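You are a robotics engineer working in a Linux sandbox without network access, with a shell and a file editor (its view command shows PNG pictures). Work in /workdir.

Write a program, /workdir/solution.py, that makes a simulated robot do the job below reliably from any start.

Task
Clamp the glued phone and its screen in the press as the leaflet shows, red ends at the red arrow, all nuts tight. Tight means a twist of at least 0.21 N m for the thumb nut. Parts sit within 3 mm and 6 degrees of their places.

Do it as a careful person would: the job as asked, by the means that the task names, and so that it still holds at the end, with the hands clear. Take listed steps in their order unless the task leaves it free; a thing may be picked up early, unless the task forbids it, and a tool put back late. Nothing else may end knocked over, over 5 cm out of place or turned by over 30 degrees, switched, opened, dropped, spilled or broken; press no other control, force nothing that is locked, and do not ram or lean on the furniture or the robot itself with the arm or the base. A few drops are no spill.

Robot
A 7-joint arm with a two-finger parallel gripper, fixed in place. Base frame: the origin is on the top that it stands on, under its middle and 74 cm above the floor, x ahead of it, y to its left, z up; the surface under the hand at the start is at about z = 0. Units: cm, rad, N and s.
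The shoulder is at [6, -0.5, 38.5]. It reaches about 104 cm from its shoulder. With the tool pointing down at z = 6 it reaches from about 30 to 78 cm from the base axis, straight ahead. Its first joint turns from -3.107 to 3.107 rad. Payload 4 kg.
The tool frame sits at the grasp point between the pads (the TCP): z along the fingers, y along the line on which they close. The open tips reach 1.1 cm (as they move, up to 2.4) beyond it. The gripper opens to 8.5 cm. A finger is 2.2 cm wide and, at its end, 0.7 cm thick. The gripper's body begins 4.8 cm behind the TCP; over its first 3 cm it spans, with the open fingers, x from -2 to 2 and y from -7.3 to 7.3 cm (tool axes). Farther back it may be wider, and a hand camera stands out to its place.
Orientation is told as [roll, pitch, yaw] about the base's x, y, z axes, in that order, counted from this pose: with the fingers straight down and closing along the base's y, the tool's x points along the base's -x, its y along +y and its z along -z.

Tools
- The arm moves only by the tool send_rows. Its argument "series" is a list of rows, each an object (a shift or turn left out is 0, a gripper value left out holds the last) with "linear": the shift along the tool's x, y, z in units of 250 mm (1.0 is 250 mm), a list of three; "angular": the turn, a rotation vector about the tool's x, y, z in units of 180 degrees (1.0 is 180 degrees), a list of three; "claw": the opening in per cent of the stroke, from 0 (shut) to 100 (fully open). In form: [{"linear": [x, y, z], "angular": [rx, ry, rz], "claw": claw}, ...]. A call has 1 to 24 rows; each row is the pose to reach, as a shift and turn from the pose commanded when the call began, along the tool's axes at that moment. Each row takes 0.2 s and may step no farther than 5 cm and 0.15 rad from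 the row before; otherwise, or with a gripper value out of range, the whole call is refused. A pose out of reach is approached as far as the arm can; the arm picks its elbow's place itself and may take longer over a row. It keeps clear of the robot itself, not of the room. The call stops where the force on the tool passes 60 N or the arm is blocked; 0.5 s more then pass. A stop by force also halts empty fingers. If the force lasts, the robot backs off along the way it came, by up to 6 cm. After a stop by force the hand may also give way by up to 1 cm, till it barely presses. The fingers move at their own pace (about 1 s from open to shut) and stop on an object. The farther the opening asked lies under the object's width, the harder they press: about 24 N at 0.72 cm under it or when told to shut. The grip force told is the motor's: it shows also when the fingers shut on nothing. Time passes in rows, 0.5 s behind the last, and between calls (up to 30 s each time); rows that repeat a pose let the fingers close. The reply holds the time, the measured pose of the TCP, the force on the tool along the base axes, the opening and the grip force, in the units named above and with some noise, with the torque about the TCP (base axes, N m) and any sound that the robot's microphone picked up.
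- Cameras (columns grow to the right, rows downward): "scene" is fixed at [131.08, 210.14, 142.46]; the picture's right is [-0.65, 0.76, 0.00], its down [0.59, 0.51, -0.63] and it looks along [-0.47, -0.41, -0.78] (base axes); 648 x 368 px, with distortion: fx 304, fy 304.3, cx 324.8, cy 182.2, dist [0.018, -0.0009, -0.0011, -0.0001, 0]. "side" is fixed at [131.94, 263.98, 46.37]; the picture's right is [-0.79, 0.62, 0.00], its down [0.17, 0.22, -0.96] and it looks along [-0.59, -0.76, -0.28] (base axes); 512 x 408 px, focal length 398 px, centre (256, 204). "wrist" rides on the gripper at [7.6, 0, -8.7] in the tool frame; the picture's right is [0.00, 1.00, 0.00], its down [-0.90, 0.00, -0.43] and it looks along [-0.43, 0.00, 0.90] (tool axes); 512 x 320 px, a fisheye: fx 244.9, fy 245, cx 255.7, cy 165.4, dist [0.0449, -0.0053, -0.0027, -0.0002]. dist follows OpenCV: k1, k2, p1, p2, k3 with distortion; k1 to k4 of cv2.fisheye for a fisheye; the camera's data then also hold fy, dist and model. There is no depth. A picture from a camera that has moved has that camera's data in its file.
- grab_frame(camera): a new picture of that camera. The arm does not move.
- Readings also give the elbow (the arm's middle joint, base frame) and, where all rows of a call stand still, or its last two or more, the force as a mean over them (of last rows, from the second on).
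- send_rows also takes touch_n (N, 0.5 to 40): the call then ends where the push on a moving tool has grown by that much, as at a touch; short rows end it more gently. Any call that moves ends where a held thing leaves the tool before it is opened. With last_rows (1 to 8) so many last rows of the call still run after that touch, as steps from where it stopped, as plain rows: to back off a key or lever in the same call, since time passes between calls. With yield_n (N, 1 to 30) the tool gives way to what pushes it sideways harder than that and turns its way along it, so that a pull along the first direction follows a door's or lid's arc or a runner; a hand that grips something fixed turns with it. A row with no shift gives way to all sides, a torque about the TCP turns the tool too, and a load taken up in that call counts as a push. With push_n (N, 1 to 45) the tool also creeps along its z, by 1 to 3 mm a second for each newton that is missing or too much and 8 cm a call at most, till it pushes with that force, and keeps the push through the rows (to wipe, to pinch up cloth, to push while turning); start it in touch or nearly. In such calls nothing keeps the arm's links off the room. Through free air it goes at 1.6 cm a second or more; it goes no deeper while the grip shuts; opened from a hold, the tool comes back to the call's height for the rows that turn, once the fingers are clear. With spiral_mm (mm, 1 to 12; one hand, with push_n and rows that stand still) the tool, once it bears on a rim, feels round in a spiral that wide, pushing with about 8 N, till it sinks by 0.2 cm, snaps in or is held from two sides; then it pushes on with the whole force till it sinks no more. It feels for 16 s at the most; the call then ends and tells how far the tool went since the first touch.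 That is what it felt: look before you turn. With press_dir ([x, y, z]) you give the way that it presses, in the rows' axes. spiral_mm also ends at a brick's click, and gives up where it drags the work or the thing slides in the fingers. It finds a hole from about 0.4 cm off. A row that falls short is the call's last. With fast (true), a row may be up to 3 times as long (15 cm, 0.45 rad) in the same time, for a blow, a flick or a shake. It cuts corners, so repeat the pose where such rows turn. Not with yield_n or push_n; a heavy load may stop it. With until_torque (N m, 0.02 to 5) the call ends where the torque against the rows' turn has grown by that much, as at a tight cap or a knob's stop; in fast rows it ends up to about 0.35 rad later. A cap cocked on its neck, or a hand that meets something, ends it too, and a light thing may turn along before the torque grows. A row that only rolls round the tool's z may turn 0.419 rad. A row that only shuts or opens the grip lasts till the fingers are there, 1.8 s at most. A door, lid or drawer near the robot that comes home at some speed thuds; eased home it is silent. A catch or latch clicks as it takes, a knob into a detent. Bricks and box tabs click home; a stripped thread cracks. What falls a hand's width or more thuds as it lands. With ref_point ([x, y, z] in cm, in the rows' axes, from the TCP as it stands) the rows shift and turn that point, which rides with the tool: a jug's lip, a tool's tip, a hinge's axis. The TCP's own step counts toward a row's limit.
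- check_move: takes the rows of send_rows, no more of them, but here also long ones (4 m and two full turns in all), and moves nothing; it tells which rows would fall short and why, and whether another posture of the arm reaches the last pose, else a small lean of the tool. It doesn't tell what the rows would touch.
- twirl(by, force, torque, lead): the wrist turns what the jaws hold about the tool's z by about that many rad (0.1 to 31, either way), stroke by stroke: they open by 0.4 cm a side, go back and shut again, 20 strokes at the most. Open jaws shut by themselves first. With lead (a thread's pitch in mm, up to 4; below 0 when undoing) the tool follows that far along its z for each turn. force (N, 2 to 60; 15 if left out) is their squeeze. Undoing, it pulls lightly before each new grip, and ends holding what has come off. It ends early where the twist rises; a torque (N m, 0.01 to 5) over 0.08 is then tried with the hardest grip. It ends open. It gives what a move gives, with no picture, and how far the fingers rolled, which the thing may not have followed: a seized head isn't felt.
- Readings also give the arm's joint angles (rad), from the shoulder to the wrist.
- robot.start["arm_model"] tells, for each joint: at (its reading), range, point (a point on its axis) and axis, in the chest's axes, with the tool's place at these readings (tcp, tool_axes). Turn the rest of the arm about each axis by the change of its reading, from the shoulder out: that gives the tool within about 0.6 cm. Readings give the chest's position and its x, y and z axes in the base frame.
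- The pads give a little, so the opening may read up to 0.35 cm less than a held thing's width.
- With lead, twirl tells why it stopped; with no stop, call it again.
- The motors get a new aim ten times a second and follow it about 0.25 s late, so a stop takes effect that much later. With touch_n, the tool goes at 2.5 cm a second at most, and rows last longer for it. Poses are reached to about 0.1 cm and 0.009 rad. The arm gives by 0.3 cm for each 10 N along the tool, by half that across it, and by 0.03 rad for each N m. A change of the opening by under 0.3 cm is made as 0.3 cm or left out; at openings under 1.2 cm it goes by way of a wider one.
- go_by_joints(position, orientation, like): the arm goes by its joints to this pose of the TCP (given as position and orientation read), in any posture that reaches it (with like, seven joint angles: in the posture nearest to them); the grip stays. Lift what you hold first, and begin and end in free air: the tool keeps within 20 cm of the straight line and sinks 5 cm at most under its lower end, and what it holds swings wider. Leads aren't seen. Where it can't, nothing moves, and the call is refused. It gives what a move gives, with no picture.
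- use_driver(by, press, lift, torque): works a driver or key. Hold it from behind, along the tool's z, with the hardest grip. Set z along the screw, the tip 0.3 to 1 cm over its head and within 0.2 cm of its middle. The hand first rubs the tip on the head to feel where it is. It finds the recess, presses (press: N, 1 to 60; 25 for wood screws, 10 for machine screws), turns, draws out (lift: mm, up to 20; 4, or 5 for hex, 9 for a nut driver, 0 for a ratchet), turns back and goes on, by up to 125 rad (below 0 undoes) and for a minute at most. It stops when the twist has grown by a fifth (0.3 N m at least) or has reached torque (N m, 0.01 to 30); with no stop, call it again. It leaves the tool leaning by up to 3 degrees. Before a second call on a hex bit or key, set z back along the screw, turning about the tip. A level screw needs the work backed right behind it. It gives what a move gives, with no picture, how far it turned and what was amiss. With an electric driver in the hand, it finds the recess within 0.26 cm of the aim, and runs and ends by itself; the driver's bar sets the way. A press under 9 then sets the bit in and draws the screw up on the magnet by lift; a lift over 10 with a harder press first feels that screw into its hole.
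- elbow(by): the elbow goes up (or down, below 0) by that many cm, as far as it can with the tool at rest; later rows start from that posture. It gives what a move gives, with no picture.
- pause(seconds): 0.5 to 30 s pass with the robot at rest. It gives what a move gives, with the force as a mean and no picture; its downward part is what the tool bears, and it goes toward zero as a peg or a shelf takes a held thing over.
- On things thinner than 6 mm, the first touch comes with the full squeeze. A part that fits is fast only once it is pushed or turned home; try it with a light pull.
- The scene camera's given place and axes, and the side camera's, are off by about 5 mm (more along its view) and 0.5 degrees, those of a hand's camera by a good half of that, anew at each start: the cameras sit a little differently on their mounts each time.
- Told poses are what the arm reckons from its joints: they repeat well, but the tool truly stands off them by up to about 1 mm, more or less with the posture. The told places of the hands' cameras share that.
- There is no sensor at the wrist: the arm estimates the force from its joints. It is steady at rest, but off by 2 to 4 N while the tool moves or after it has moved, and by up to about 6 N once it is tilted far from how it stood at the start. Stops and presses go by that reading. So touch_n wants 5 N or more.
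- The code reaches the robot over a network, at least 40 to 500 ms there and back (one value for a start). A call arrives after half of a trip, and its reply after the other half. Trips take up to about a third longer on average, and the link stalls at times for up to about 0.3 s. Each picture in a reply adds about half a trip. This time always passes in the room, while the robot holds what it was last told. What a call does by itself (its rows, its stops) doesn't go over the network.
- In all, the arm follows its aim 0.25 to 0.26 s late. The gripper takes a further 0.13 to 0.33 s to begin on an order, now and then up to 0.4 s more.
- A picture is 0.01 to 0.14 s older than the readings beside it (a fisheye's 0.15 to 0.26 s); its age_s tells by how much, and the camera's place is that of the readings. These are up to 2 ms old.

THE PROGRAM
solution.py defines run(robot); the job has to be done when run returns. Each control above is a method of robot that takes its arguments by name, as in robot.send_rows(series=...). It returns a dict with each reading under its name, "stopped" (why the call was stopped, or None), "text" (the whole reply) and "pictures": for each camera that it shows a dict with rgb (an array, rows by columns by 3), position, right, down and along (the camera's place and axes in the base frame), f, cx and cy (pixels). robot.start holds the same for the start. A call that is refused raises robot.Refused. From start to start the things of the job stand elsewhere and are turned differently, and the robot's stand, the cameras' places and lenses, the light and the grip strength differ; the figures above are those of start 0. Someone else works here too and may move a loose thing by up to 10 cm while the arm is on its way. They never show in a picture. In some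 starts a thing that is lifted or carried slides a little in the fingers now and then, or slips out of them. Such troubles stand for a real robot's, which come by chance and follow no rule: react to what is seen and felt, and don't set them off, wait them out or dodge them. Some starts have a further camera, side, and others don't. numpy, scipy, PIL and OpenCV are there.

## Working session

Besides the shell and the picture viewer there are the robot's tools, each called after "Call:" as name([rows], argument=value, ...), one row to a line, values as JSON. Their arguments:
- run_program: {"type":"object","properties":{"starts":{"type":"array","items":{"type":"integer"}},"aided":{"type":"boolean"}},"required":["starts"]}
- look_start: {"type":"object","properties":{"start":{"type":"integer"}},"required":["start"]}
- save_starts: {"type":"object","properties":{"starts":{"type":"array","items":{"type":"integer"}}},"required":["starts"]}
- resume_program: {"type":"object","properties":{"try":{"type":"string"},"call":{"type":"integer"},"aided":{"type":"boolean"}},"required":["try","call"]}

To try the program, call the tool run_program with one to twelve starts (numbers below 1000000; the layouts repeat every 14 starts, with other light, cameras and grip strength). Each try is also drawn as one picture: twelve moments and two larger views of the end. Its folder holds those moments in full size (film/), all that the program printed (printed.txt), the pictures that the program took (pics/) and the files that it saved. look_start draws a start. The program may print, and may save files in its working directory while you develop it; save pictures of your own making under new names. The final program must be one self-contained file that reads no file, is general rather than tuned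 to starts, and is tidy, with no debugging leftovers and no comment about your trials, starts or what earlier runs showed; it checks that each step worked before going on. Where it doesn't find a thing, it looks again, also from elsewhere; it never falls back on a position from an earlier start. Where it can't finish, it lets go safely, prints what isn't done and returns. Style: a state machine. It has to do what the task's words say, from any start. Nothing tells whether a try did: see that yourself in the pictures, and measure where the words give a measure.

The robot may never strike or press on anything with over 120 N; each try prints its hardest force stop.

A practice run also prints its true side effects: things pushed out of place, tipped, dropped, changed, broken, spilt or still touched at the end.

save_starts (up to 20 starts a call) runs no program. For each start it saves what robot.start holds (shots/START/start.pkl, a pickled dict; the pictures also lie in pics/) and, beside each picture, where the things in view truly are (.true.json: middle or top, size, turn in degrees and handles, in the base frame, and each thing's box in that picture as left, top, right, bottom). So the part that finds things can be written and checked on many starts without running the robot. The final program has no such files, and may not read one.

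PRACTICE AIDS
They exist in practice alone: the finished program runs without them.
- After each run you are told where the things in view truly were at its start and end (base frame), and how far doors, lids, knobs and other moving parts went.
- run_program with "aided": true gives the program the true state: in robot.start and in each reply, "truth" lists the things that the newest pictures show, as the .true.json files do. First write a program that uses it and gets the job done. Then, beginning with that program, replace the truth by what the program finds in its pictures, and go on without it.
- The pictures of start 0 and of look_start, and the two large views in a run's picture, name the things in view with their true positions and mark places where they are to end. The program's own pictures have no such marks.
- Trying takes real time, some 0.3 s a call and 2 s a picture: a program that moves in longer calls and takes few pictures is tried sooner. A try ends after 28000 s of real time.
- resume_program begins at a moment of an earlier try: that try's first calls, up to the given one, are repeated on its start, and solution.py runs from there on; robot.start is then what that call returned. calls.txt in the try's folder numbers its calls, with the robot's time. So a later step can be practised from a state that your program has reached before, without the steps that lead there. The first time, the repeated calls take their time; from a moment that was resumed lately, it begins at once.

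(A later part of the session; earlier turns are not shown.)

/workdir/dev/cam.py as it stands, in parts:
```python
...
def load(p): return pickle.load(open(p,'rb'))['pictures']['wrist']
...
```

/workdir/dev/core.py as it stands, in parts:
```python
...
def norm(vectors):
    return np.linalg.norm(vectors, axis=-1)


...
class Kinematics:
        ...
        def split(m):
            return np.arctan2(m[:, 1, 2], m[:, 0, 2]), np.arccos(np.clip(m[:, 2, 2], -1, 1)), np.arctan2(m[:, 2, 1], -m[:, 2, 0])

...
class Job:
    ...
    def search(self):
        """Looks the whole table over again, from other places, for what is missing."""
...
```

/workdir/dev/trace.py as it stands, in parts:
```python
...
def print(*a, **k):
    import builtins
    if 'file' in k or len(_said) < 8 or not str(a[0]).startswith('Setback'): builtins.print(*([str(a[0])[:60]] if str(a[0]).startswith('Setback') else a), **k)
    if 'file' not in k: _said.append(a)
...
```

```bash
cd /workdir; ls runs | tail -12; ./tw 021_start18 | tail -75 | cut -c1-130; cat dev/x_torque.py dev/x_nuts.py; cat dev/trace.py
```

```text
019_start33
019_start35
019_start41
020_start15
020_start20
020_start22
020_start23
020_start25
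021_start15
021_start18
021_start23
021_start25
  #814 {6.283185307179586, 0.4} op 4.57  6.283 3 [0.06,-0.15,0.03] [-0.005,0.007,-2.73] [0.19,0.86,-0.8,2.49,1.64,0.58,-2.02]
  move cost 0.4 at [24.1,17.4,9.4] lean 0 q [0.0,0.9,-1.1,2.5,1.3,0.8,-1.8] 
TIGHTEN #817  left 0 (3506s)
  move cost 0.4 at [24.1,17.4,9.4] lean 0 q [0.0,0.9,-1.1,2.5,1.3,0.8,-1.8] 
REACH_NUT #817  left 0 (3506s)
  move cost 0.2 at [35.2,31.5,9.4] lean 0 q [1.2,0.8,0.6,1.9,-0.7,0.7,-2.2] 
  #826 {6.283185307179586, 0.4} op 4.36  6.283 6 [-0.24,0.14,0.0] [-0.002,-0.005,1.082] [1.22,0.83,0.58,1.94,-0.8,0.6,-2.16]
  move cost 0.2 at [35.2,31.5,9.4] lean 0 q [1.2,0.8,0.6,1.9,-0.7,0.7,-2.2] 
REACH_NUT #829  left 0 (3637s)
  move cost 0.4 at [31.2,11.9,9.4] lean 0 q [-0.3,0.9,-1.1,2.4,1.3,0.8,2.3] 
  #838 {6.283185307179586, 0.4} op 4.28 FIRM 0.035 2 [-0.16,-0.11,0.04] [-0.003,0.0,0.763] [-0.22,0.96,-0.97,2.39,1.5,0.75,1.96]
  move cost 0.4 at [31.2,11.9,9.4] lean 0 q [-0.3,0.9,-1.1,2.4,1.3,0.8,2.3] 
REACH_NUT #841  left 0 (3679s)
  move cost 0.0 at [42.4,26.1,9.4] lean 0 q [0.6,0.7,-0.0,1.8,0.0,0.6,-1.3] 
  #849 {6.283185307179586, 0.4} op 4.32  6.283 5 [-0.2,0.02,0.03] [0.004,0.004,2.414] [0.75,0.8,0.18,1.86,-0.26,0.51,-1.12]
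  move cost 0.0 at [42.4,26.1,9.4] lean 0 q [0.6,0.7,-0.0,1.8,0.0,0.6,-1.3] 
REACH_NUT #852  left 0 (3780s)
  move cost 0.4 at [24.1,17.5,9.4] lean 0 q [0.0,0.9,-1.1,2.5,1.3,0.8,-1.8] 
  #860 {6.283185307179586, 0.4} op 4.54  6.283 3 [0.11,-0.15,-0.07] [0.002,0.01,-2.718] [0.2,0.86,-0.81,2.49,1.63,0.59,-2.01]
  move cost 0.4 at [24.1,17.5,9.4] lean 0 q [0.0,0.9,-1.1,2.5,1.3,0.8,-1.8] 
TIGHTEN #863  left 0 (3852s)
  move cost 0.4 at [24.1,17.5,9.4] lean 0 q [0.0,0.9,-1.1,2.5,1.3,0.8,-1.8] 
REACH_NUT #863  left 0 (3852s)
  move cost 0.2 at [35.2,31.5,9.4] lean 0 q [1.2,0.8,0.6,1.9,-0.7,0.7,-2.2] 
  #872 {6.283185307179586, 0.4} op 4.43 FIRM 0.192 2 [-0.01,0.0,0.04] [0.002,0.0,1.007] [1.21,0.84,0.58,1.94,-0.79,0.61,-2.24]
  move cost 0.2 at [35.2,31.5,9.4] lean 0 q [1.2,0.8,0.6,1.9,-0.7,0.7,-2.2] 
REACH_NUT #875  left 0 (3890s)
  move cost 0.4 at [31.2,11.9,9.4] lean 0 q [-0.3,0.9,-1.1,2.4,1.3,0.8,2.3] 
  #884 {6.283185307179586, 0.4} op 4.32 FIRM 0.035 2 [-0.19,-0.05,0.05] [-0.002,0.0,0.771] [-0.22,0.96,-0.96,2.39,1.49,0.74,1.98]
  move cost 0.4 at [31.2,11.9,9.4] lean 0 q [-0.3,0.9,-1.1,2.4,1.3,0.8,2.3] 
REACH_NUT #887  left 0 (3926s)
  move cost 0.0 at [42.4,26.1,9.4] lean 0 q [0.6,0.7,-0.0,1.8,0.0,0.6,-1.3] 
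  #895 {6.283185307179586, 0.4} op 4.36  6.283 6 [0.03,0.0,-0.06] [-0.002,-0.002,2.401] [0.75,0.79,0.19,1.87,-0.28,0.5,-1.1]
  move cost 0.0 at [42.4,26.1,9.4] lean 0 q [0.6,0.7,-0.0,1.8,0.0,0.6,-1.3] 
REACH_NUT #898  left 0 (4044s)
  move cost 0.4 at [24.1,17.4,9.4] lean 0 q [0.0,0.9,-1.1,2.5,1.3,0.8,-1.8] 
  #906 {6.283185307179586, 0.4} op 4.46  6.283 5 [0.07,0.05,-0.04] [-0.002,0.004,-2.524] [0.21,0.84,-0.77,2.49,1.63,0.55,-1.8]
  move cost 0.4 at [24.1,17.4,9.4] lean 0 q [0.0,0.9,-1.1,2.5,1.3,0.8,-1.8] 
TIGHTEN #909  left 0 (4148s)
  move cost 0.4 at [24.1,17.4,9.4] lean 0 q [0.0,0.9,-1.1,2.5,1.3,0.8,-1.8] 
REACH_NUT #909  left 0 (4148s)
  move cost 0.2 at [35.3,31.5,9.4] lean 0 q [0.8,0.7,-0.0,1.9,0.0,0.6,-1.2] 
  #917 {6.283185307179586, 0.4} op 4.36  6.283 8 [-0.24,-0.11,-0.01] [-0.002,-0.009,2.688] [0.91,0.77,0.14,1.92,-0.24,0.46,-1.05]
  move cost 0.2 at [35.3,31.5,9.4] lean 0 q [0.8,0.7,-0.0,1.9,0.0,0.6,-1.2] 
REACH_NUT #920  left 0 (4284s)
  move cost 0.4 at [31.2,11.9,9.4] lean 0 q [-0.3,0.9,-1.1,2.4,1.3,0.8,2.3] 
  #929 {6.283185307179586, 0.4} op 4.28 FIRM 0.035 2 [-0.09,0.07,0.1] [-0.004,0.0,0.78] [-0.22,0.96,-0.97,2.39,1.5,0.75,1.98]
  move cost 0.4 at [31.2,11.9,9.4] lean 0 q [-0.3,0.9,-1.1,2.4,1.3,0.8,2.3] 
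REACH_NUT #932  left 0 (4322s)
  move cost 0.0 at [42.4,26.1,9.4] lean 0 q [0.6,0.7,-0.0,1.8,0.0,0.6,-1.3] 
  #940 {6.283185307179586, 0.4} op 4.39 FIRM 2.461 5 [-0.33,-0.06,-0.04] [0.0,0.002,3.107] [0.57,0.8,-0.08,1.86,0.12,0.49,-0.76]
  move cost 0.0 at [42.4,26.1,9.4] lean 0 q [0.6,0.7,-0.0,1.8,0.0,0.6,-1.3] 
REACH_NUT #943  left 0 (4398s)
  move cost 0.4 at [24.1,17.4,9.4] lean 0 q [0.0,0.9,-1.1,2.5,1.3,0.8,-1.8] 
  #950 {6.283185307179586, 0.4} op 4.46  6.283 3 [-0.07,-0.13,0.0] [-0.005,-0.002,-2.709] [0.2,0.86,-0.78,2.48,1.61,0.56,-1.97]
  move cost 0.4 at [24.1,17.4,9.4] lean 0 q [0.0,0.9,-1.1,2.5,1.3,0.8,-1.8] 
TIGHTEN #953  left 0 (4479s)
  move cost 0.4 at [24.1,17.4,9.4] lean 0 q [0.0,0.9,-1.1,2.5,1.3,0.8,-1.8] 
REACH_NUT #953  left 0 (4479s)
  move cost 0.2 at [35.2,31.5,9.4] lean 0 q [1.2,0.8,0.6,1.9,-0.7,0.7,-2.2] 
  #962 {6.283185307179586, 0.4} op 4.36  6.283 6 [-0.05,-0.06,-0.07] [0.0,0.003,1.103] [1.22,0.84,0.58,1.94,-0.79,0.61,-2.15]
  move cost 0.2 at [35.2,31.5,9.4] lean 0 q [1.2,0.8,0.6,1.9,-0.7,0.7,-2.2] 
REACH_NUT #965  left 0 (4578s)
  move cost 0.4 at [31.2,11.9,9.4] lean 0 q [-0.3,0.9,-1.1,2.4,1.3,0.8,2.3] 
  #974 {6.283185307179586, 0.4} op 4.32 FIRM 0.035 2 [-0.11,-0.11,0.17] [0.002,-0.004,0.766] [-0.23,0.96,-0.97,2.39,1.5,0.74,1.96]
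  move cost 0.4 at [31.2,11.9,9.4] lean 0 q [-0.3,0.9,-1.1,2.4,1.3,0.8,2.3] 
REACH_NUT #977  left 0 (4618s)
  move cost 0.0 at [42.4,26.1,9.4] lean 0 q [0.6,0.7,-0.0,1.8,0.0,0.6,-1.3] 
  #985 {6.283185307179586, 0.4} op 4.32 FIRM 0.175 2 [-0.07,0.08,0.05] [0.0,-0.002,2.316] [0.67,0.79,0.08,1.86,-0.12,0.49,-1.34]
  move cost 0.0 at [42.4,26.1,9.4] lean 0 q [0.6,0.7,-0.0,1.8,0.0,0.6,-1.3] 
REACH_NUT #988  left 0 (4657s)
  move cost 0.4 at [24.1,17.4,9.4] lean 0 q [0.0,0.9,-1.1,2.5,1.3,0.8,-1.8] 
  #996 {6.283185307179586, 0.4} op 4.39 FIRM 3.84 4 [-0.16,-0.05,0.0] [0.002,-0.001,-0.288] [0.18,0.88,-0.83,2.49,1.61,0.6,0.44]
  move cost 0.4 at [24.1,17.4,9.4] lean 0 q [0.0,0.9,-1.1,2.5,1.3,0.8,-1.8] 
TIGHTEN #999  left 0 (4735s)
def _prepare(j):
    fin = j.finish
    def finish2():
        fin(); R = j.arm.robot._r
        for nut in [n for n in j.bench.seated if n.kind is NUT][::3]:
            j.turnings = [Turning(nut, TIGHT)]; j.reach_nut(); at = j.arm.pose[:2, 3]; out = []
            def step(a, look):
                r = R.send_rows(series=[{'angular': [0, 0, a / math.pi]}] * 2); r = R.pause(seconds=0.5); j.arm.note(r)
                s = f"{-r['ft_torque'][2]:.2f}"
                if look:
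                    tr = R.grab_frame(camera='wrist')['truth']; t = min((t for t in tr if t['name'] == 'thumb nut'), key=lambda t: norm(np.array(t['centre'][:2]) - at)); b = [t for t in tr if t['name'] == 'press base']
                    s += f"({t['yaw']},{b[0]['yaw'] if b else ''})"
                out.append(s); return r['ft_torque'][2]
            free = [step(0.03, k == 2) for k in range(3)][-1]
            j.arm.grip(0); out.append('grip'); step(0, True)
            for k in range(16):
                if abs(step(0.015, k % 2) - free) > 0.6: break
            j.arm.grip(4.2); out.append('open'); step(0, True); j.back_out()
            _P('TORQUE', ' '.join(out))
    j.finish = finish2
NUT_HOME = 7.0
def _prepare(j):
    j.steps = j.steps[-4:]
    cal = j.calibrate
    def calibrate():
        cal()
        j.steps = sorted(j.steps, key=lambda s: j.arm.radius((j.bench.base.pose @ s.seat)[:3, 3]))[:1]
        return j.choose
    j.calibrate = calibrate
    j.tighten = j.finish
PATIENCE = 16
import pickle, time, traceback
_log = open('log.txt', 'w'); _views = []; _job = [None]; _state = ['']; _t0 = time.time()
def _P(*a): print(*a, file=_log, flush=True)
_said = []
def print(*a, **k):
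    import builtins
    if 'file' in k or len(_said) < 8 or not str(a[0]).startswith('Setback'): builtins.print(*([str(a[0])[:60]] if str(a[0]).startswith('Setback') else a), **k)
    if 'file' not in k: _said.append(a)
def _f(v, n=2): return np.round(np.asarray(v, float), n).tolist()
_NAMES = {'base': 'press base', 'peg': 'stop peg', 'pad': 'silicone pad', 'phone': 'glued phone', 'screen': 'new screen', 'plate': 'clear press plate', 'bush': 'spring bush', 'nut': 'thumb nut'}
_truth = [None]; _H = dict(base=8.2, peg=3.8, pad=1, phone=.7, screen=.3, plate=3.8, bush=1.4, nut=1.5)
def _vs_truth(kind, pose):
    ts = [t for t in _truth[0] or [] if t['name'] == _NAMES.get(kind.name)]
    if not ts: return ''
    c = apply(pose, [[0, 0, _H[kind.name] / 2]])[0]; t = min(ts, key=lambda t: norm(c - t['centre']))
    return f"err {_f(c - t['centre'])} yaw {0 if kind.is_round else (math.degrees(yaw_of(pose)) - t['yaw'] + 90) % 180 - 90:.1f} tilt {math.degrees(tilt_of(pose)):.1f}/{t['tilt']}"
class _Robot:
    def __init__(s, r): s._r = r; s.start = r.start; s.Refused = r.Refused; s.n = 0
    def __getattr__(s, name):
        def call(**k):
            s.n += 1
            try: r = getattr(s._r, name)(**k)
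            except s._r.Refused as e: _P(f'  #{s.n}', name, 'REFUSED', e, _f(_job[0].arm.joints), '->', _f(k.get('like', [])), _f(k.get('position', []), 1)); raise
            if name == 'grab_frame': _truth[0] = r.get('truth'); s.picture = r['pictures'][k['camera']]
            elif name != 'pause':
                opts = {a: b for a, b in k.items() if a not in ('series', 'position', 'orientation', 'like', 'press_dir')}
                if 'series' in k and 'claw' in k['series'][0]: opts['claw'] = round(k['series'][0]['claw'])
                if name != 'go_by_joints' or r.get('stopped') or _VERBOSE:
                    _P(f'  #{s.n}', name, opts or '', 't', round(r.get('time_s', 0)), _f(r.get('position', [])), 'F', _f(r.get('contact_force', []), 0), 'op', r.get('opening'), r.get('stopped') or '', *([r.get('fingers rolled'), r.get('strokes'), _f(r['ft_torque']), _f(r['orientation'], 3), _f(r['joint angles'], 2)] if name == 'twirl' else []))
                for key in r:
                    if key not in _keys and not key.startswith('stopped'): _keys.add(key); _P('   KEY', key, str(r[key])[:80])
                    if ('sound' in key or 'hear' in key or 'micro' in key) and r[key]: _P('   SOUND', r[key])
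                if 'short' in r.get('text', ''): _P('   TEXT', r['text'][:400].replace('\n', ' | '))
            return r
        return call
_VERBOSE = False; _keys = {'truth', 'text', 'pictures'}
_fit = fit
def fit(outlines, pose, views, slack, *a, **k):
    p, s = _fit(outlines, pose, views, slack, *a, **k)
    if _state[0] not in ('survey', 'calibrate', 'search', 'examine') or 'camera_slack' in k and s > 0.5:
        kind = next(x for x in FIXTURES + PARTS if x.outlines[0].tint is outlines[0].tint and x.outlines[0].points.shape == outlines[0].points.shape and np.allclose(x.outlines[0].points[:, ::2], outlines[0].points[:, ::2]))
        _P(f'  fit {kind.name} v{len(_views) - 1}x{len(views)} s={s:.2f} d={_f(p[:3, 3] - pose[:3, 3])} r={_f(np.degrees(rotation_of(p @ invert(pose))), 1)} z={p[2, 3]:.2f}', _vs_truth(kind, p), *([_f(views[0].camera.correction[:3, 3]), _f(np.degrees(rotation_of(views[0].camera.correction)))] if 'camera_slack' in k else []))
    return p, s
_look = Bench.look
def _look2(self):
    v = _look(self); j = _job[0]
    _views.append(dict(picture=self.arm.robot.picture, tool=v.tool, opening=v.opening, joints=self.arm.joints, truth=_truth[0], state=_state[0], call=self.arm.robot.n, correction=self.camera.correction, gain=self.camera.gain,
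                       things=[(t.kind.name, t.pose) for t in self.things], seated=[(t.kind.name, t.pose) for t in self.seated], held=self.held and (self.held.kind.name, self.held.pose), part=j.part and (j.part.kind.name, j.part.pose)))
    return v
Bench.look = _look2
def _wrap(name):
    f = getattr(Job, name)
    def g(self, *a):
        _state[0] = name; _P(f'{name.upper()} #{self.arm.robot.n} {self.steps[0].kind.name if self.steps else ""} left {len(self.steps)} ({time.time() - _t0:.0f}s)', *a)
        before = list(self.bench.things); r = f(self, *a)
        if name in ('choose', 'carry', 'park', 'reach_nut') and self.move and getattr(r, '__name__', '') not in ('choose', 'examine', 'tighten', 'reach_nut', 'search'): _P(f'  move cost {self.move.cost:.1f} at {_f(self.move.tool[:3, 3], 1)} lean {math.degrees(tilt_of(self.move.tool)):.0f} q {_f(self.move.joints, 1)}', '' if self.move.pull is None else f'pull {_f(self.move.pull, 1)}')
        if name in ('examine', 'search'): _P('  things', [(t.kind.name, _f(t.middle, 1), round(math.degrees(tilt_of(t.pose))), _vs_truth(t.kind, t.pose)) for t in self.bench.things if t not in before])
        if name in ('calibrate', 'examine', 'search'): _P('  missing', {k.name: self.bench.missing(k) for k in FIXTURES + PARTS if self.bench.missing(k)}, 'walls', len(self.bench.walls))
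        return r
    setattr(Job, name, g)
for _n in 'survey calibrate choose take carry park seat screw confirm after_setback search drag slide_press tighten reach_nut recover finish give_up unscrew examine'.split():
    if hasattr(Job, _n): _wrap(_n)
def run(robot):
    r = _Robot(robot); j = _job[0] = Job(r)
    if '_prepare' in globals(): _prepare(j)
    try: j.run()
    except Exception: _P(traceback.format_exc()); print(traceback.format_exc()[-600:])
    finally: pickle.dump(dict(views=_views), open('views.pkl', 'wb'))
```

```bash
cd /workdir; ls runs/021_start18; cat > tmp/ny.py <<'E'
import pickle,sys,glob,re,numpy as np
d=glob.glob(f'runs/{sys.argv[1]}*')[0]
V=pickle.load(open(d+'/views.pkl','rb'))['views']
log=open(d+'/log.txt').read()
tw={int(m[1]):m[2] for m in re.finditer(r'#(\d+) twirl (.*)',log)}
rows={}
for i,v in enumerate(V):
    if v['state'] not in('screw','reach_nut','unscrew'): continue
    at=v['tool'][:2,3]; ts=[t for t in v['truth'] if t['name']=='thumb nut']
    if not ts: continue
    t=min(ts,key=lambda t:np.linalg.norm(np.array(t['centre'][:2])-at))
    key=next((k for k in rows if np.linalg.norm(np.array(k)-t['centre'][:2])<4.2 and 1),tuple(t['centre'][:2]))
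    l=tw.get(v['call']-1)
    s=''
    if l:
        m=re.search(r"'torque': ([\d.]+).*op [\d.]+ (.*?) ?(-?[\d.]+) (\d+) \[",l); s=f"T{m[1]} {'F' if m[2] else '-'}{float(m[3]):.1f}/{m[4]}"
        rows.setdefault(key,[]).append(f"{s}>{t['yaw']:.0f}@{t['centre'][2]}")
for k,r in rows.items(): print(k,' | '.join(r))
print(t)
E
./py tmp/ny.py 021_start18; for s in 019_start33 019_start35; do ./py tmp/ny.py $s; done; grep -h TORQUE runs/*/log.txt | cut -c1-400
```

```text
calls.txt
film
film.png
log.txt
pics
printed.txt
solution.py
views.pkl
{'name': 'thumb nut', 'centre': [24.1, 17.4, 7.5], 'size': [3.0, 3.0, 1.5], 'yaw': 143.0, 'tilt': 0, 'foot_top_z': [6.7, 8.2]}
{'name': 'thumb nut', 'centre': [43.6, -3.1, 7.5], 'size': [3.0, 3.0, 1.5], 'yaw': -127.0, 'tilt': 0, 'foot_top_z': [6.8, 8.3]}
{'name': 'thumb nut', 'centre': [33.0, 23.6, 7.5], 'size': [3.0, 3.0, 1.5], 'yaw': 167.0, 'tilt': 0, 'foot_top_z': [6.8, 8.3]}
TORQUE -0.06 -0.25 -0.27(-166.0,-31.0) grip -0.42(-166.0,-31.0) -0.40 -0.39(-166.0,-31.0) -0.19 -0.26(-166.0,-31.0) -0.33 -0.09(-166.0,-31.0) -0.41 0.16(-166.0,-31.0) 0.24 0.11(-165.0,-31.0) -0.27 0.18(-165.0,-31.0) 0.09 0.30(-164.0,-31.0) 0.41 open -0.20(-164.0,-31.0)
TORQUE -0.26 -0.33 -0.32(-127.0,-31.0) grip -0.23(-127.0,-31.0) -0.48 -0.49(-127.0,-31.0) -0.52 -0.53(-127.0,-31.0) -0.52 -0.55(-127.0,-31.0) -0.37 -0.35(-127.0,-31.0) -0.26 -0.30(-127.0,-31.0) -0.23 -0.30(-127.0,-31.0) -0.23 -0.11(-127.0,-31.0) -0.15 -0.30(-127.0,-31.0) open -0.26(-127.0,-31.0)
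TORQUE 0.11 0.20 0.15(167.0,-100.0) grip 0.41(168.0,-100.0) 0.26 0.12(168.0,-100.0) -0.04 -0.05(168.0,-100.0) -0.06 -0.29(168.0,-100.0) -0.14 -0.08(167.0,-100.0) -0.49 open 0.14(167.0,-100.0)
```

```bash
cd /workdir; grep -m3 twirl runs/021_start18/log.txt | cut -c1-250; sed -i "s/#(\\\\d+) twirl (\.\*)/#(\\\\d+) twirl (.*)/" tmp/ny.py; python3 - <<'E'
import pickle,sys
sys.path.insert(0,'/workdir')
E
cat > tmp/ny.py <<'E'
import pickle,sys,glob,re,numpy as np
d=glob.glob(f'runs/{sys.argv[1]}*')[0]
V=pickle.load(open(d+'/views.pkl','rb'))['views']
log=open(d+'/log.txt').read()
tw={int(m[1]):m[2] for m in re.finditer(r'#(\d+) twirl (.*)',log)}
rows={}
for i,v in enumerate(V):
    if v['state'] not in('screw','unscrew'): continue
    at=v['tool'][:2,3]; ts=[t for t in v['truth'] if t['name']=='thumb nut']
    if not ts: continue
    t=min(ts,key=lambda t:np.linalg.norm(np.array(t['centre'][:2])-at))
    key=next((k for k in rows if np.linalg.norm(np.array(k)-t['centre'][:2])<4.2 and 1),tuple(t['centre'][:2]))
    l=tw.get(v['call']-1) or tw.get(v['call']-2) or tw.get(v['call'])
    if l:
        m=re.search(r"'torque': ([\d.]+).*op [\d.]+ (\D*?) ?(-?[\d.]+) (\d+) \[",l); s=f"T{m[1]} {'F' if m[2].strip() else '-'}{float(m[3]):.1f}/{m[4]}"
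        rows.setdefault(key,[]).append(f"{s}>{t['yaw']:.0f}@{t['centre'][2]}")
for k,r in rows.items(): print(k,' | '.join(r))
E
./py tmp/ny.py 021_start18; for s in 019_start33 019_start35; do ./py tmp/ny.py $s; done
```

```text
  #464 twirl {'by': 12.566370614359172, 'force': 20, 'torque': 0.15, 'lead': 1.25} t 920 [35.07, 31.69, 9.75] F [-2.0, -1.0, -1.0] op 4.46  12.566 6 [0.12, -0.16, 0.13] [0.01, -0.007, -3.016] [0.86, 0.77, 0.05, 1.91, -0.07, 0.48, -0.64]
  #468 twirl {'by': 12.566370614359172, 'force': 20, 'torque': 0.15, 'lead': 1.25} t 984 [35.03, 31.68, 9.72] F [-1.0, 1.0, -1.0] op 4.54  12.566 6 [-0.16, -0.13, 0.05] [0.011, -0.014, -3.016] [0.86, 0.77, 0.05, 1.9, -0.08, 0.49, -0.63]
  #472 twirl {'by': 12.128398051258538, 'force': 20, 'torque': 0.15, 'lead': 1.25} t 1036 [35.09, 31.68, 9.58] F [-2.0, 1.0, 1.0] op 4.39  12.13 5 [-0.24, -0.29, 0.08] [0.016, 0.005, 0.557] [1.28, 0.87, 0.71, 1.94, -0.92, 0.7, -2.57]
(35.1, 31.7) T0.15 -12.6/6>90@8.0 | T0.15 -12.6/6>84@7.8 | T0.15 -12.1/5>99@7.5 | T0.15 -12.6/6>99@7.5 | T0.15 -12.6/6>99@7.5 | T0.4 -6.3/5>7@7.5 | T0.4 F4.7/4>7@7.5 | T0.4 F4.2/6>-9@7.5 | T0.4 F0.2/2>-9@7.5 | T0.4 F0.2/2>-9@7.5 | T0.4 F2.5/6>-9@7.5 | T0.4 -6.3/5>-9@7.5 | T0.4 -6.3/6>-8@7.5 | T0.4 -6.3/5>-8@7.5 | T0.4 F0.2/2>-8@7.5 | T0.4 -6.3/8>-8@7.5 | T0.4 -6.3/6>-8@7.5 | T0.4 F0.2/2>-8@7.5
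(31.3, 11.9) T0.15 -12.6/5>30@8.0 | T0.15 -12.6/5>30@7.8 | T0.15 -12.6/5>29@7.5 | T0.4 F0.0/2>18@7.5 | T0.4 -6.3/5>2@7.5 | T0.4 -6.3/5>-23@7.5 | T0.4 F0.0/2>-22@7.5 | T0.4 F5.4/5>-22@7.5 | T0.4 F0.0/2>-22@7.5 | T0.4 F0.0/2>-22@7.5 | T0.4 F0.0/2>-21@7.5 | T0.4 F0.0/2>-21@7.5
(42.2, 26.2) T0.15 -8.5/5>82@7.6 | T0.4 F3.5/4>158@7.5 | T0.4 F0.0/2>158@7.5 | T0.4 F0.0/2>158@7.5 | T0.4 -6.3/6>157@7.5 | T0.4 F2.5/5>157@7.5
(24.2, 17.4) T0.15 -12.6/5>-165@8.0 | T0.15 -12.6/5>-165@7.8 | T0.15 -12.6/5>-165@7.5 | T0.4 F1.0/3>162@7.5 | T0.4 F0.2/2>158@7.5 | T0.4 F4.0/5>154@7.5 | T0.4 F4.0/4>152@7.5 | T0.4 -6.3/3>149@7.5 | T0.4 -6.3/3>148@7.5 | T0.4 -6.3/5>146@7.5 | T0.4 -6.3/3>144@7.5 | T0.4 F3.8/4>143@7.5
(28.1, 6.2) T0.15 -9.5/6>36@8.1 | T0.15 F2.5/7>-110@8.0 | T0.15 F0.0/5>-110@8.0 | T0.15 -12.6/6>-150@7.6 | T0.15 -12.6/6>-150@7.6 | T0.15 -12.6/6>-150@7.6 | T0.4 F6.1/4>-151@7.5 | T0.4 F2.7/3>-151@7.5 | T0.4 F0.3/2>-166@7.5
(56.0, -8.2) T0.15 -12.6/5>9@0.8 | T0.15 -12.6/5>9@0.8
(43.5, -3.1) T0.15 -12.6/6>51@8.1 | T0.15 -12.6/6>51@7.8 | T0.15 -12.6/6>51@7.6 | T0.4 F0.4/2>-127@7.5
(48.2, 4.6) T0.4 F0.8/2>-140@7.5 | T0.4 F0.0/2>-144@7.5
(23.4, 47.4) T0.15 -12.6/6>33@0.8 | T0.15 -12.6/6>33@0.8 | T0.15 -12.6/6>33@0.8
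(38.7, 4.2) T0.15 -12.6/5>165@8.0 | T0.15 -12.6/6>177@7.8 | T0.15 -12.6/6>177@7.5 | T0.15 -12.6/6>177@7.5 | T0.4 F0.9/2>150@7.5 | T0.4 F0.3/2>121@7.5 | T0.4 F0.4/2>121@7.5 | T0.4 F0.4/2>121@7.5 | T0.4 F0.8/2>121@7.5
(29.8, 5.9) T0.15 -12.6/5>-140@7.8 | T0.15 -12.6/6>-140@7.6
(33.0, 23.6) T0.4 F1.0/2>170@7.5 | T0.4 F0.0/2>167@7.5 | T0.4 F0.2/2>167@7.5 | T0.4 F0.2/2>167@7.5
```

```bash
cd /workdir; cat > tmp/nz.py <<'E'
import sys,glob,re
d=glob.glob(f'runs/{sys.argv[1]}*')[0]
L=open(d+'/log.txt').read().split('\n')
out=[];z=None;cur=[]
def flush():
    global cur
    if cur: s,z,e=max(cur); out.append(f'z{z:.2f}' + (f'({e:+.2f})' if e is not None else '')); cur=[]
for l in L:
    m=re.match(r'  fit nut v\d+x1 s=([\d.]+).* z=([\d.]+)(?: err \[.*, (-?[\d.]+)\])?',l)
    if m and float(m[2])>6: cur.append((float(m[1]),float(m[2]),float(m[3]) if m[3] else None)); continue
    flush()
    if l.startswith(('REACH_NUT','SEAT')): out.append('\n')
    m=re.search(r"twirl .*'torque': ([\d.]+).* t \d+ \[([-\d.]+), ([-\d.]+).*op [\d.]+ (\D*?) ?(-?[\d.]+) (\d+) \[",l)
    if m: out.append(f"<{float(m[2]):.0f} T{m[1]} {'F' if m[4].strip() else '-'}{float(m[5]):.1f}>")
print(re.sub(r'\n\s*\n+','\n',' '.join(out)))
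E
./py tmp/nz.py 021_start18; ./py tmp/nz.py 019_start33
```

```text
 z10.87(-0.08) 
 z9.80(-0.05) z9.24(-0.11) z7.41(-0.14) <35 T0.15 -12.6> z7.32(+0.07) <35 T0.15 -12.6> z7.06(+0.01) <35 T0.15 -12.1> z6.75(-0.00) z10.91(-0.04) 
 z9.78(-0.07) z9.21(-0.04) z7.43(-0.12) <31 T0.15 -12.6> z7.38(+0.13) <31 T0.15 -12.6> z7.09(+0.04) <31 T0.15 -12.6> z6.86(+0.11) z10.98(-0.07) 
 z9.74 z9.30 z7.35(+0.60) <42 T0.15 -12.6> z7.26(+0.51) <42 T0.15 -12.6> z7.00(+0.25) <42 T0.15 -8.5> z6.90(+0.05) z11.09(-0.06) 
 z9.81(+0.06) z9.20(-0.05) z7.46(-0.09) <24 T0.15 -12.6> z7.29(+0.04) <24 T0.15 -12.6> z7.08(+0.03) <24 T0.15 -12.6> z6.84(+0.09) 
 z6.77 <35 T0.4 -6.3> z6.72(-0.03) 
 z6.83(+0.08) <31 T0.4 F0.0> z6.82(+0.07) 
 z6.88(+0.13) <42 T0.4 F4.7> z6.80(+0.05) 
 z6.79(+0.04) <24 T0.4 F1.0> z6.78(+0.03) 
 z6.77 <35 T0.4 F4.2> z6.71(-0.04) 
 z6.83(+0.08) <31 T0.4 -6.3> z6.77(+0.02) 
 z6.81(+0.06) <42 T0.4 F3.5> z6.78(+0.03) 
 z6.79(+0.04) <24 T0.4 F0.2> z6.80(+0.05) 
 z6.78 <35 T0.4 F0.2> z6.77(+0.02) 
 z6.80(+0.05) <31 T0.4 -6.3> z6.78(+0.03) 
 z6.78(+0.03) <42 T0.4 F0.0> z6.76(+0.01) 
 z6.78(+0.03) <24 T0.4 F4.0> z6.80(+0.05) 
 z6.80(+0.05) <35 T0.4 F0.2> z6.78(+0.03) 
 z6.82(+0.07) <31 T0.4 F0.0> z6.82(+0.07) 
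 z6.76(+0.01) <42 T0.4 F0.0> z6.76(+0.01) 
 z6.79(+0.04) <24 T0.4 F4.0> z6.81(+0.06) 
 z6.79(+0.04) <35 T0.4 F2.5> z6.77(+0.02) 
 z6.83(+0.08) <31 T0.4 F5.4> z6.77(+0.02) 
 z6.79(+0.04) <42 T0.4 -6.3> z6.77(+0.02) 
 z6.74(-0.01) <24 T0.4 -6.3> z6.79(+0.04) 
 z6.81 <35 T0.4 -6.3> z6.76(+0.01) 
 z6.80(+0.05) <31 T0.4 F0.0> z6.79(+0.04) 
 z6.79(+0.04) <42 T0.4 -6.3> z6.76(+0.01) 
 z6.77(+0.02) <24 T0.4 -6.3> z6.78(+0.03) 
 z6.78 <35 T0.4 F0.2> z6.78(+0.03) 
 z6.81(+0.06) <31 T0.4 F0.0> z6.81(+0.06) 
 z6.78(+0.03) <42 T0.4 -6.3> z6.77(+0.02) 
 z6.81(+0.06) <24 T0.4 -6.3> z6.78(+0.03) 
 z6.78(+0.03) <35 T0.4 -6.3> z6.77(+0.02) 
 z6.81(+0.06) <31 T0.4 F0.0> z6.81(+0.06) 
 z6.76(+0.01) <42 T0.4 F2.5> z6.75(+0.00) 
 z6.78(+0.03) <24 T0.4 -6.3> z6.76(+0.01) 
 z6.80 <35 T0.4 -6.3> z6.77(+0.02) 
 z6.80(+0.05) <31 T0.4 F0.0> z6.81(+0.06) 
 z6.79(+0.04) <42 T0.4 F0.2> z6.74(-0.01) 
 z6.79(+0.04) <24 T0.4 F3.8> z6.73(-0.02)

 z10.95(-0.10) 
 z9.84 z9.14 z7.37 <28 T0.15 -9.5> z7.36(+0.01) <28 T0.15 F2.5> z7.20(-0.05) <28 T0.15 F0.0> z7.18(-0.07) <28 T0.15 -7.2> z7.06 <28 T0.15 -12.4> z6.80 z10.93(+4.08) 
 z9.75(-0.10) z9.11(-0.14) z7.37(-0.18) <48 T0.15 -12.6> z7.21 <48 T0.15 -12.6> z6.97(+6.92) <48 T0.15 -12.6> z6.70(+6.65) z10.94(-0.01) 
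 z9.73(+2.88) z9.23(+2.38) z7.46(+0.61) <33 T0.15 -12.6> z7.27(+0.42) <33 T0.15 -12.6> z6.99(+0.14) <33 T0.15 -12.6> z6.75(-0.10) z10.90(-0.05) 
 z9.70(-0.05) z9.19(-0.16) z7.66(-0.19) <44 T0.15 -12.6> z7.35(-0.00) <44 T0.15 -12.6> z7.09(+0.04) <44 T0.15 -12.6> z6.83(-0.02) 
 z6.82 <28 T0.4 F6.1> z6.74(-0.01) 
 z6.69(-0.06) <48 T0.4 F0.8> z6.71(-0.04) 
 z6.72 <33 T0.4 F0.7> z6.70 
 z6.75(-0.10) <44 T0.4 F2.7> z6.73(-0.02) 
 z6.71 <28 T0.4 F0.3> z6.70(-0.05) 
 z6.71(-0.04) <48 T0.4 F0.0> z6.74(-0.01) 
 z6.71 <33 T0.4 F0.0> z6.73 
 z6.68(-0.07) <44 T0.4 F0.4> z6.70(-0.05) z6.75(+0.00) z6.77(+0.02) z6.68(-0.07) 
 z6.70 
 z6.68(-0.07)
```

```bash
cd /workdir; cat > tmp/ny.py <<'E'
import pickle,sys,glob,re,numpy as np
d=glob.glob(f'runs/{sys.argv[1]}*')[0]
V=pickle.load(open(d+'/views.pkl','rb'))['views']
log=open(d+'/log.txt').read()
ev=[]
for m in re.finditer(r"#(\d+) twirl .*'torque': ([\d.]+).* t \d+ \[([-\d.]+), ([-\d.]+).*op [\d.]+ (\D*?) ?(-?[\d.]+) (\d+) \[",log):
    ev.append((int(m[1]),np.array([float(m[3]),float(m[4])]),f"<T{m[2][1:]}{'F' if m[5].strip() else '-'}{float(m[6]):.1f}>"))
keys=[]
for e in ev:
    if not any(np.linalg.norm(k-e[1])<3 for k in keys): keys.append(e[1])
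for v in V:
    for t in v['truth'] or []:
        if t['name']=='thumb nut' and t['centre'][2]>7: ev.append((v['call'],np.array(t['centre'][:2]),f"{t['yaw']:.0f}"))
ev.sort(key=lambda e:e[0])
for k in keys:
    r=[]
    for e in ev:
        if np.linalg.norm(k-e[1])<3 and (not r or r[-1]!=e[2] or '<' in e[2]): r.append(e[2])
    print(k.round(),' '.join(r))
E
for s in 021_start18 019_start33 019_start35 019_start24 018_start1/ ; do ./py tmp/ny.py $s; echo; done 2>&1 | cut -c1-330
```

```text
[35. 32.] 96 95 93 <T.15-12.6> 90 <T.15-12.6> 84 <T.15-12.1> 99 <T.4-6.3> 7 <T.4F4.2> -9 <T.4F0.2> -9 <T.4F0.2> -9 <T.4F2.5> -9 -8 <T.4-6.3> -8 <T.4F0.2> -8 <T.4-6.3> -8 <T.4-6.3> -8
[31. 12.] 11 10 <T.15-12.6> 30 <T.15-12.6> 30 <T.15-12.6> 29 <T.4F0.0> 18 <T.4-6.3> 2 <T.4-6.3> -23 -22 <T.4F0.0> -22 <T.4F5.4> -22 <T.4F0.0> -22 <T.4F0.0> -22 <T.4F0.0> -21 <T.4F0.0> -21
[42. 26.] <T.15-12.6> <T.15-12.6> <T.15-8.5> 82 <T.4F4.7> 171 <T.4F3.5> 158 <T.4F0.0> 158 <T.4F0.0> 158 159 <T.4-6.3> 158 <T.4-6.3> 158 <T.4-6.3> 157 <T.4F2.5> 157 <T.4F0.2> 157
[24. 17.] -165 <T.15-12.6> -165 <T.15-12.6> -165 <T.15-12.6> -165 <T.4F1.0> 162 <T.4F0.2> 158 <T.4F4.0> 154 <T.4F4.0> 152 <T.4-6.3> 149 <T.4-6.3> 148 <T.4-6.3> 146 147 <T.4-6.3> 144 <T.4F3.8> 143

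[28.  7.] <T.15-9.5> 36 <T.15F2.5> -110 <T.15F0.0> -110 <T.15-7.2> <T.15-12.4> -149 -150 -149 <T.4F6.1> -151 <T.4F0.3> -166 -164
[48.  5.] -105 -106 -113 <T.15-12.6> <T.15-12.6> <T.15-12.6> -113 <T.4F0.8> -140 <T.4F0.0> -144
[33. 14.] <T.15-12.6> <T.15-12.6> <T.15-12.6> -129 <T.4F0.7> 171 <T.4F0.0> 169
[44. -3.] 68 67 66 <T.15-12.6> 51 <T.15-12.6> 51 <T.15-12.6> 51 <T.4F2.7> -124 <T.4F0.4> -127

[33. 24.] <T.15-12.6> <T.15-12.6> <T.15-12.6> -138 -139 <T.4F1.0> 170 <T.4F0.0> 167 <T.4F0.2> 167 <T.4F0.2> 167
[39.  4.] <T.15-12.6> 165 <T.15-12.6> 177 <T.15-12.6> 177 <T.4F0.9> 150 <T.4F1.0> 128 <T.4F0.3> 121 <T.4F0.4> 121
[42. 22.] -78 <T.15-12.6> <T.15-12.6> <T.15-12.6> -79 <T.4F0.8> -111 <T.4F0.8> -113 <T.4F0.8> -113 <T.4F0.8>
[30.  6.] <T.15-12.6> <T.15-12.6> -140 <T.15-12.6> -140 <T.4F3.5> <T.4F0.4> <T.4F0.4> 43 <T.4F0.8>

[23. 21.] <T.15-12.6> 10 <T.15-12.6> 9 <T.15-12.6> 9 <T.4F1.4> -35 <T.4F0.5> -37 <T.4F0.6> -39 <T.4F0.5> -39
[40. 31.] <T.15-12.6> <T.15-12.6> <T.15-12.6> -95 <T.4F1.0> -127 -126 <T.4F0.6> -147 -146 <T.4F0.8> -152 -151 <T.4F0.0> -153
[22. 30.] 114 <T.15-12.6> <T.15-12.6> <T.15-12.6> 114 <T.4F5.6> 19 <T.4F0.4> 17 <T.4F0.4> 17 <T.4F0.4> 17
[41. 22.] <T.15-12.6> <T.15-12.6> <T.15-12.6> <T.4F1.0> <T.4F0.2> 13 <T.4F0.2> 9 <T.4F0.3> 7

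Traceback (most recent call last):
  File "/workdir/tmp/ny.py", line 3, in <module>
    V=pickle.load(open(d+'/views.pkl','rb'))['views']
                  ~~~~^^^^^^^^^^^^^^^^^^^^^
NotADirectoryError: [Errno 20] Not a directory: 'runs/018_start1/log.txt/views.pkl'
```

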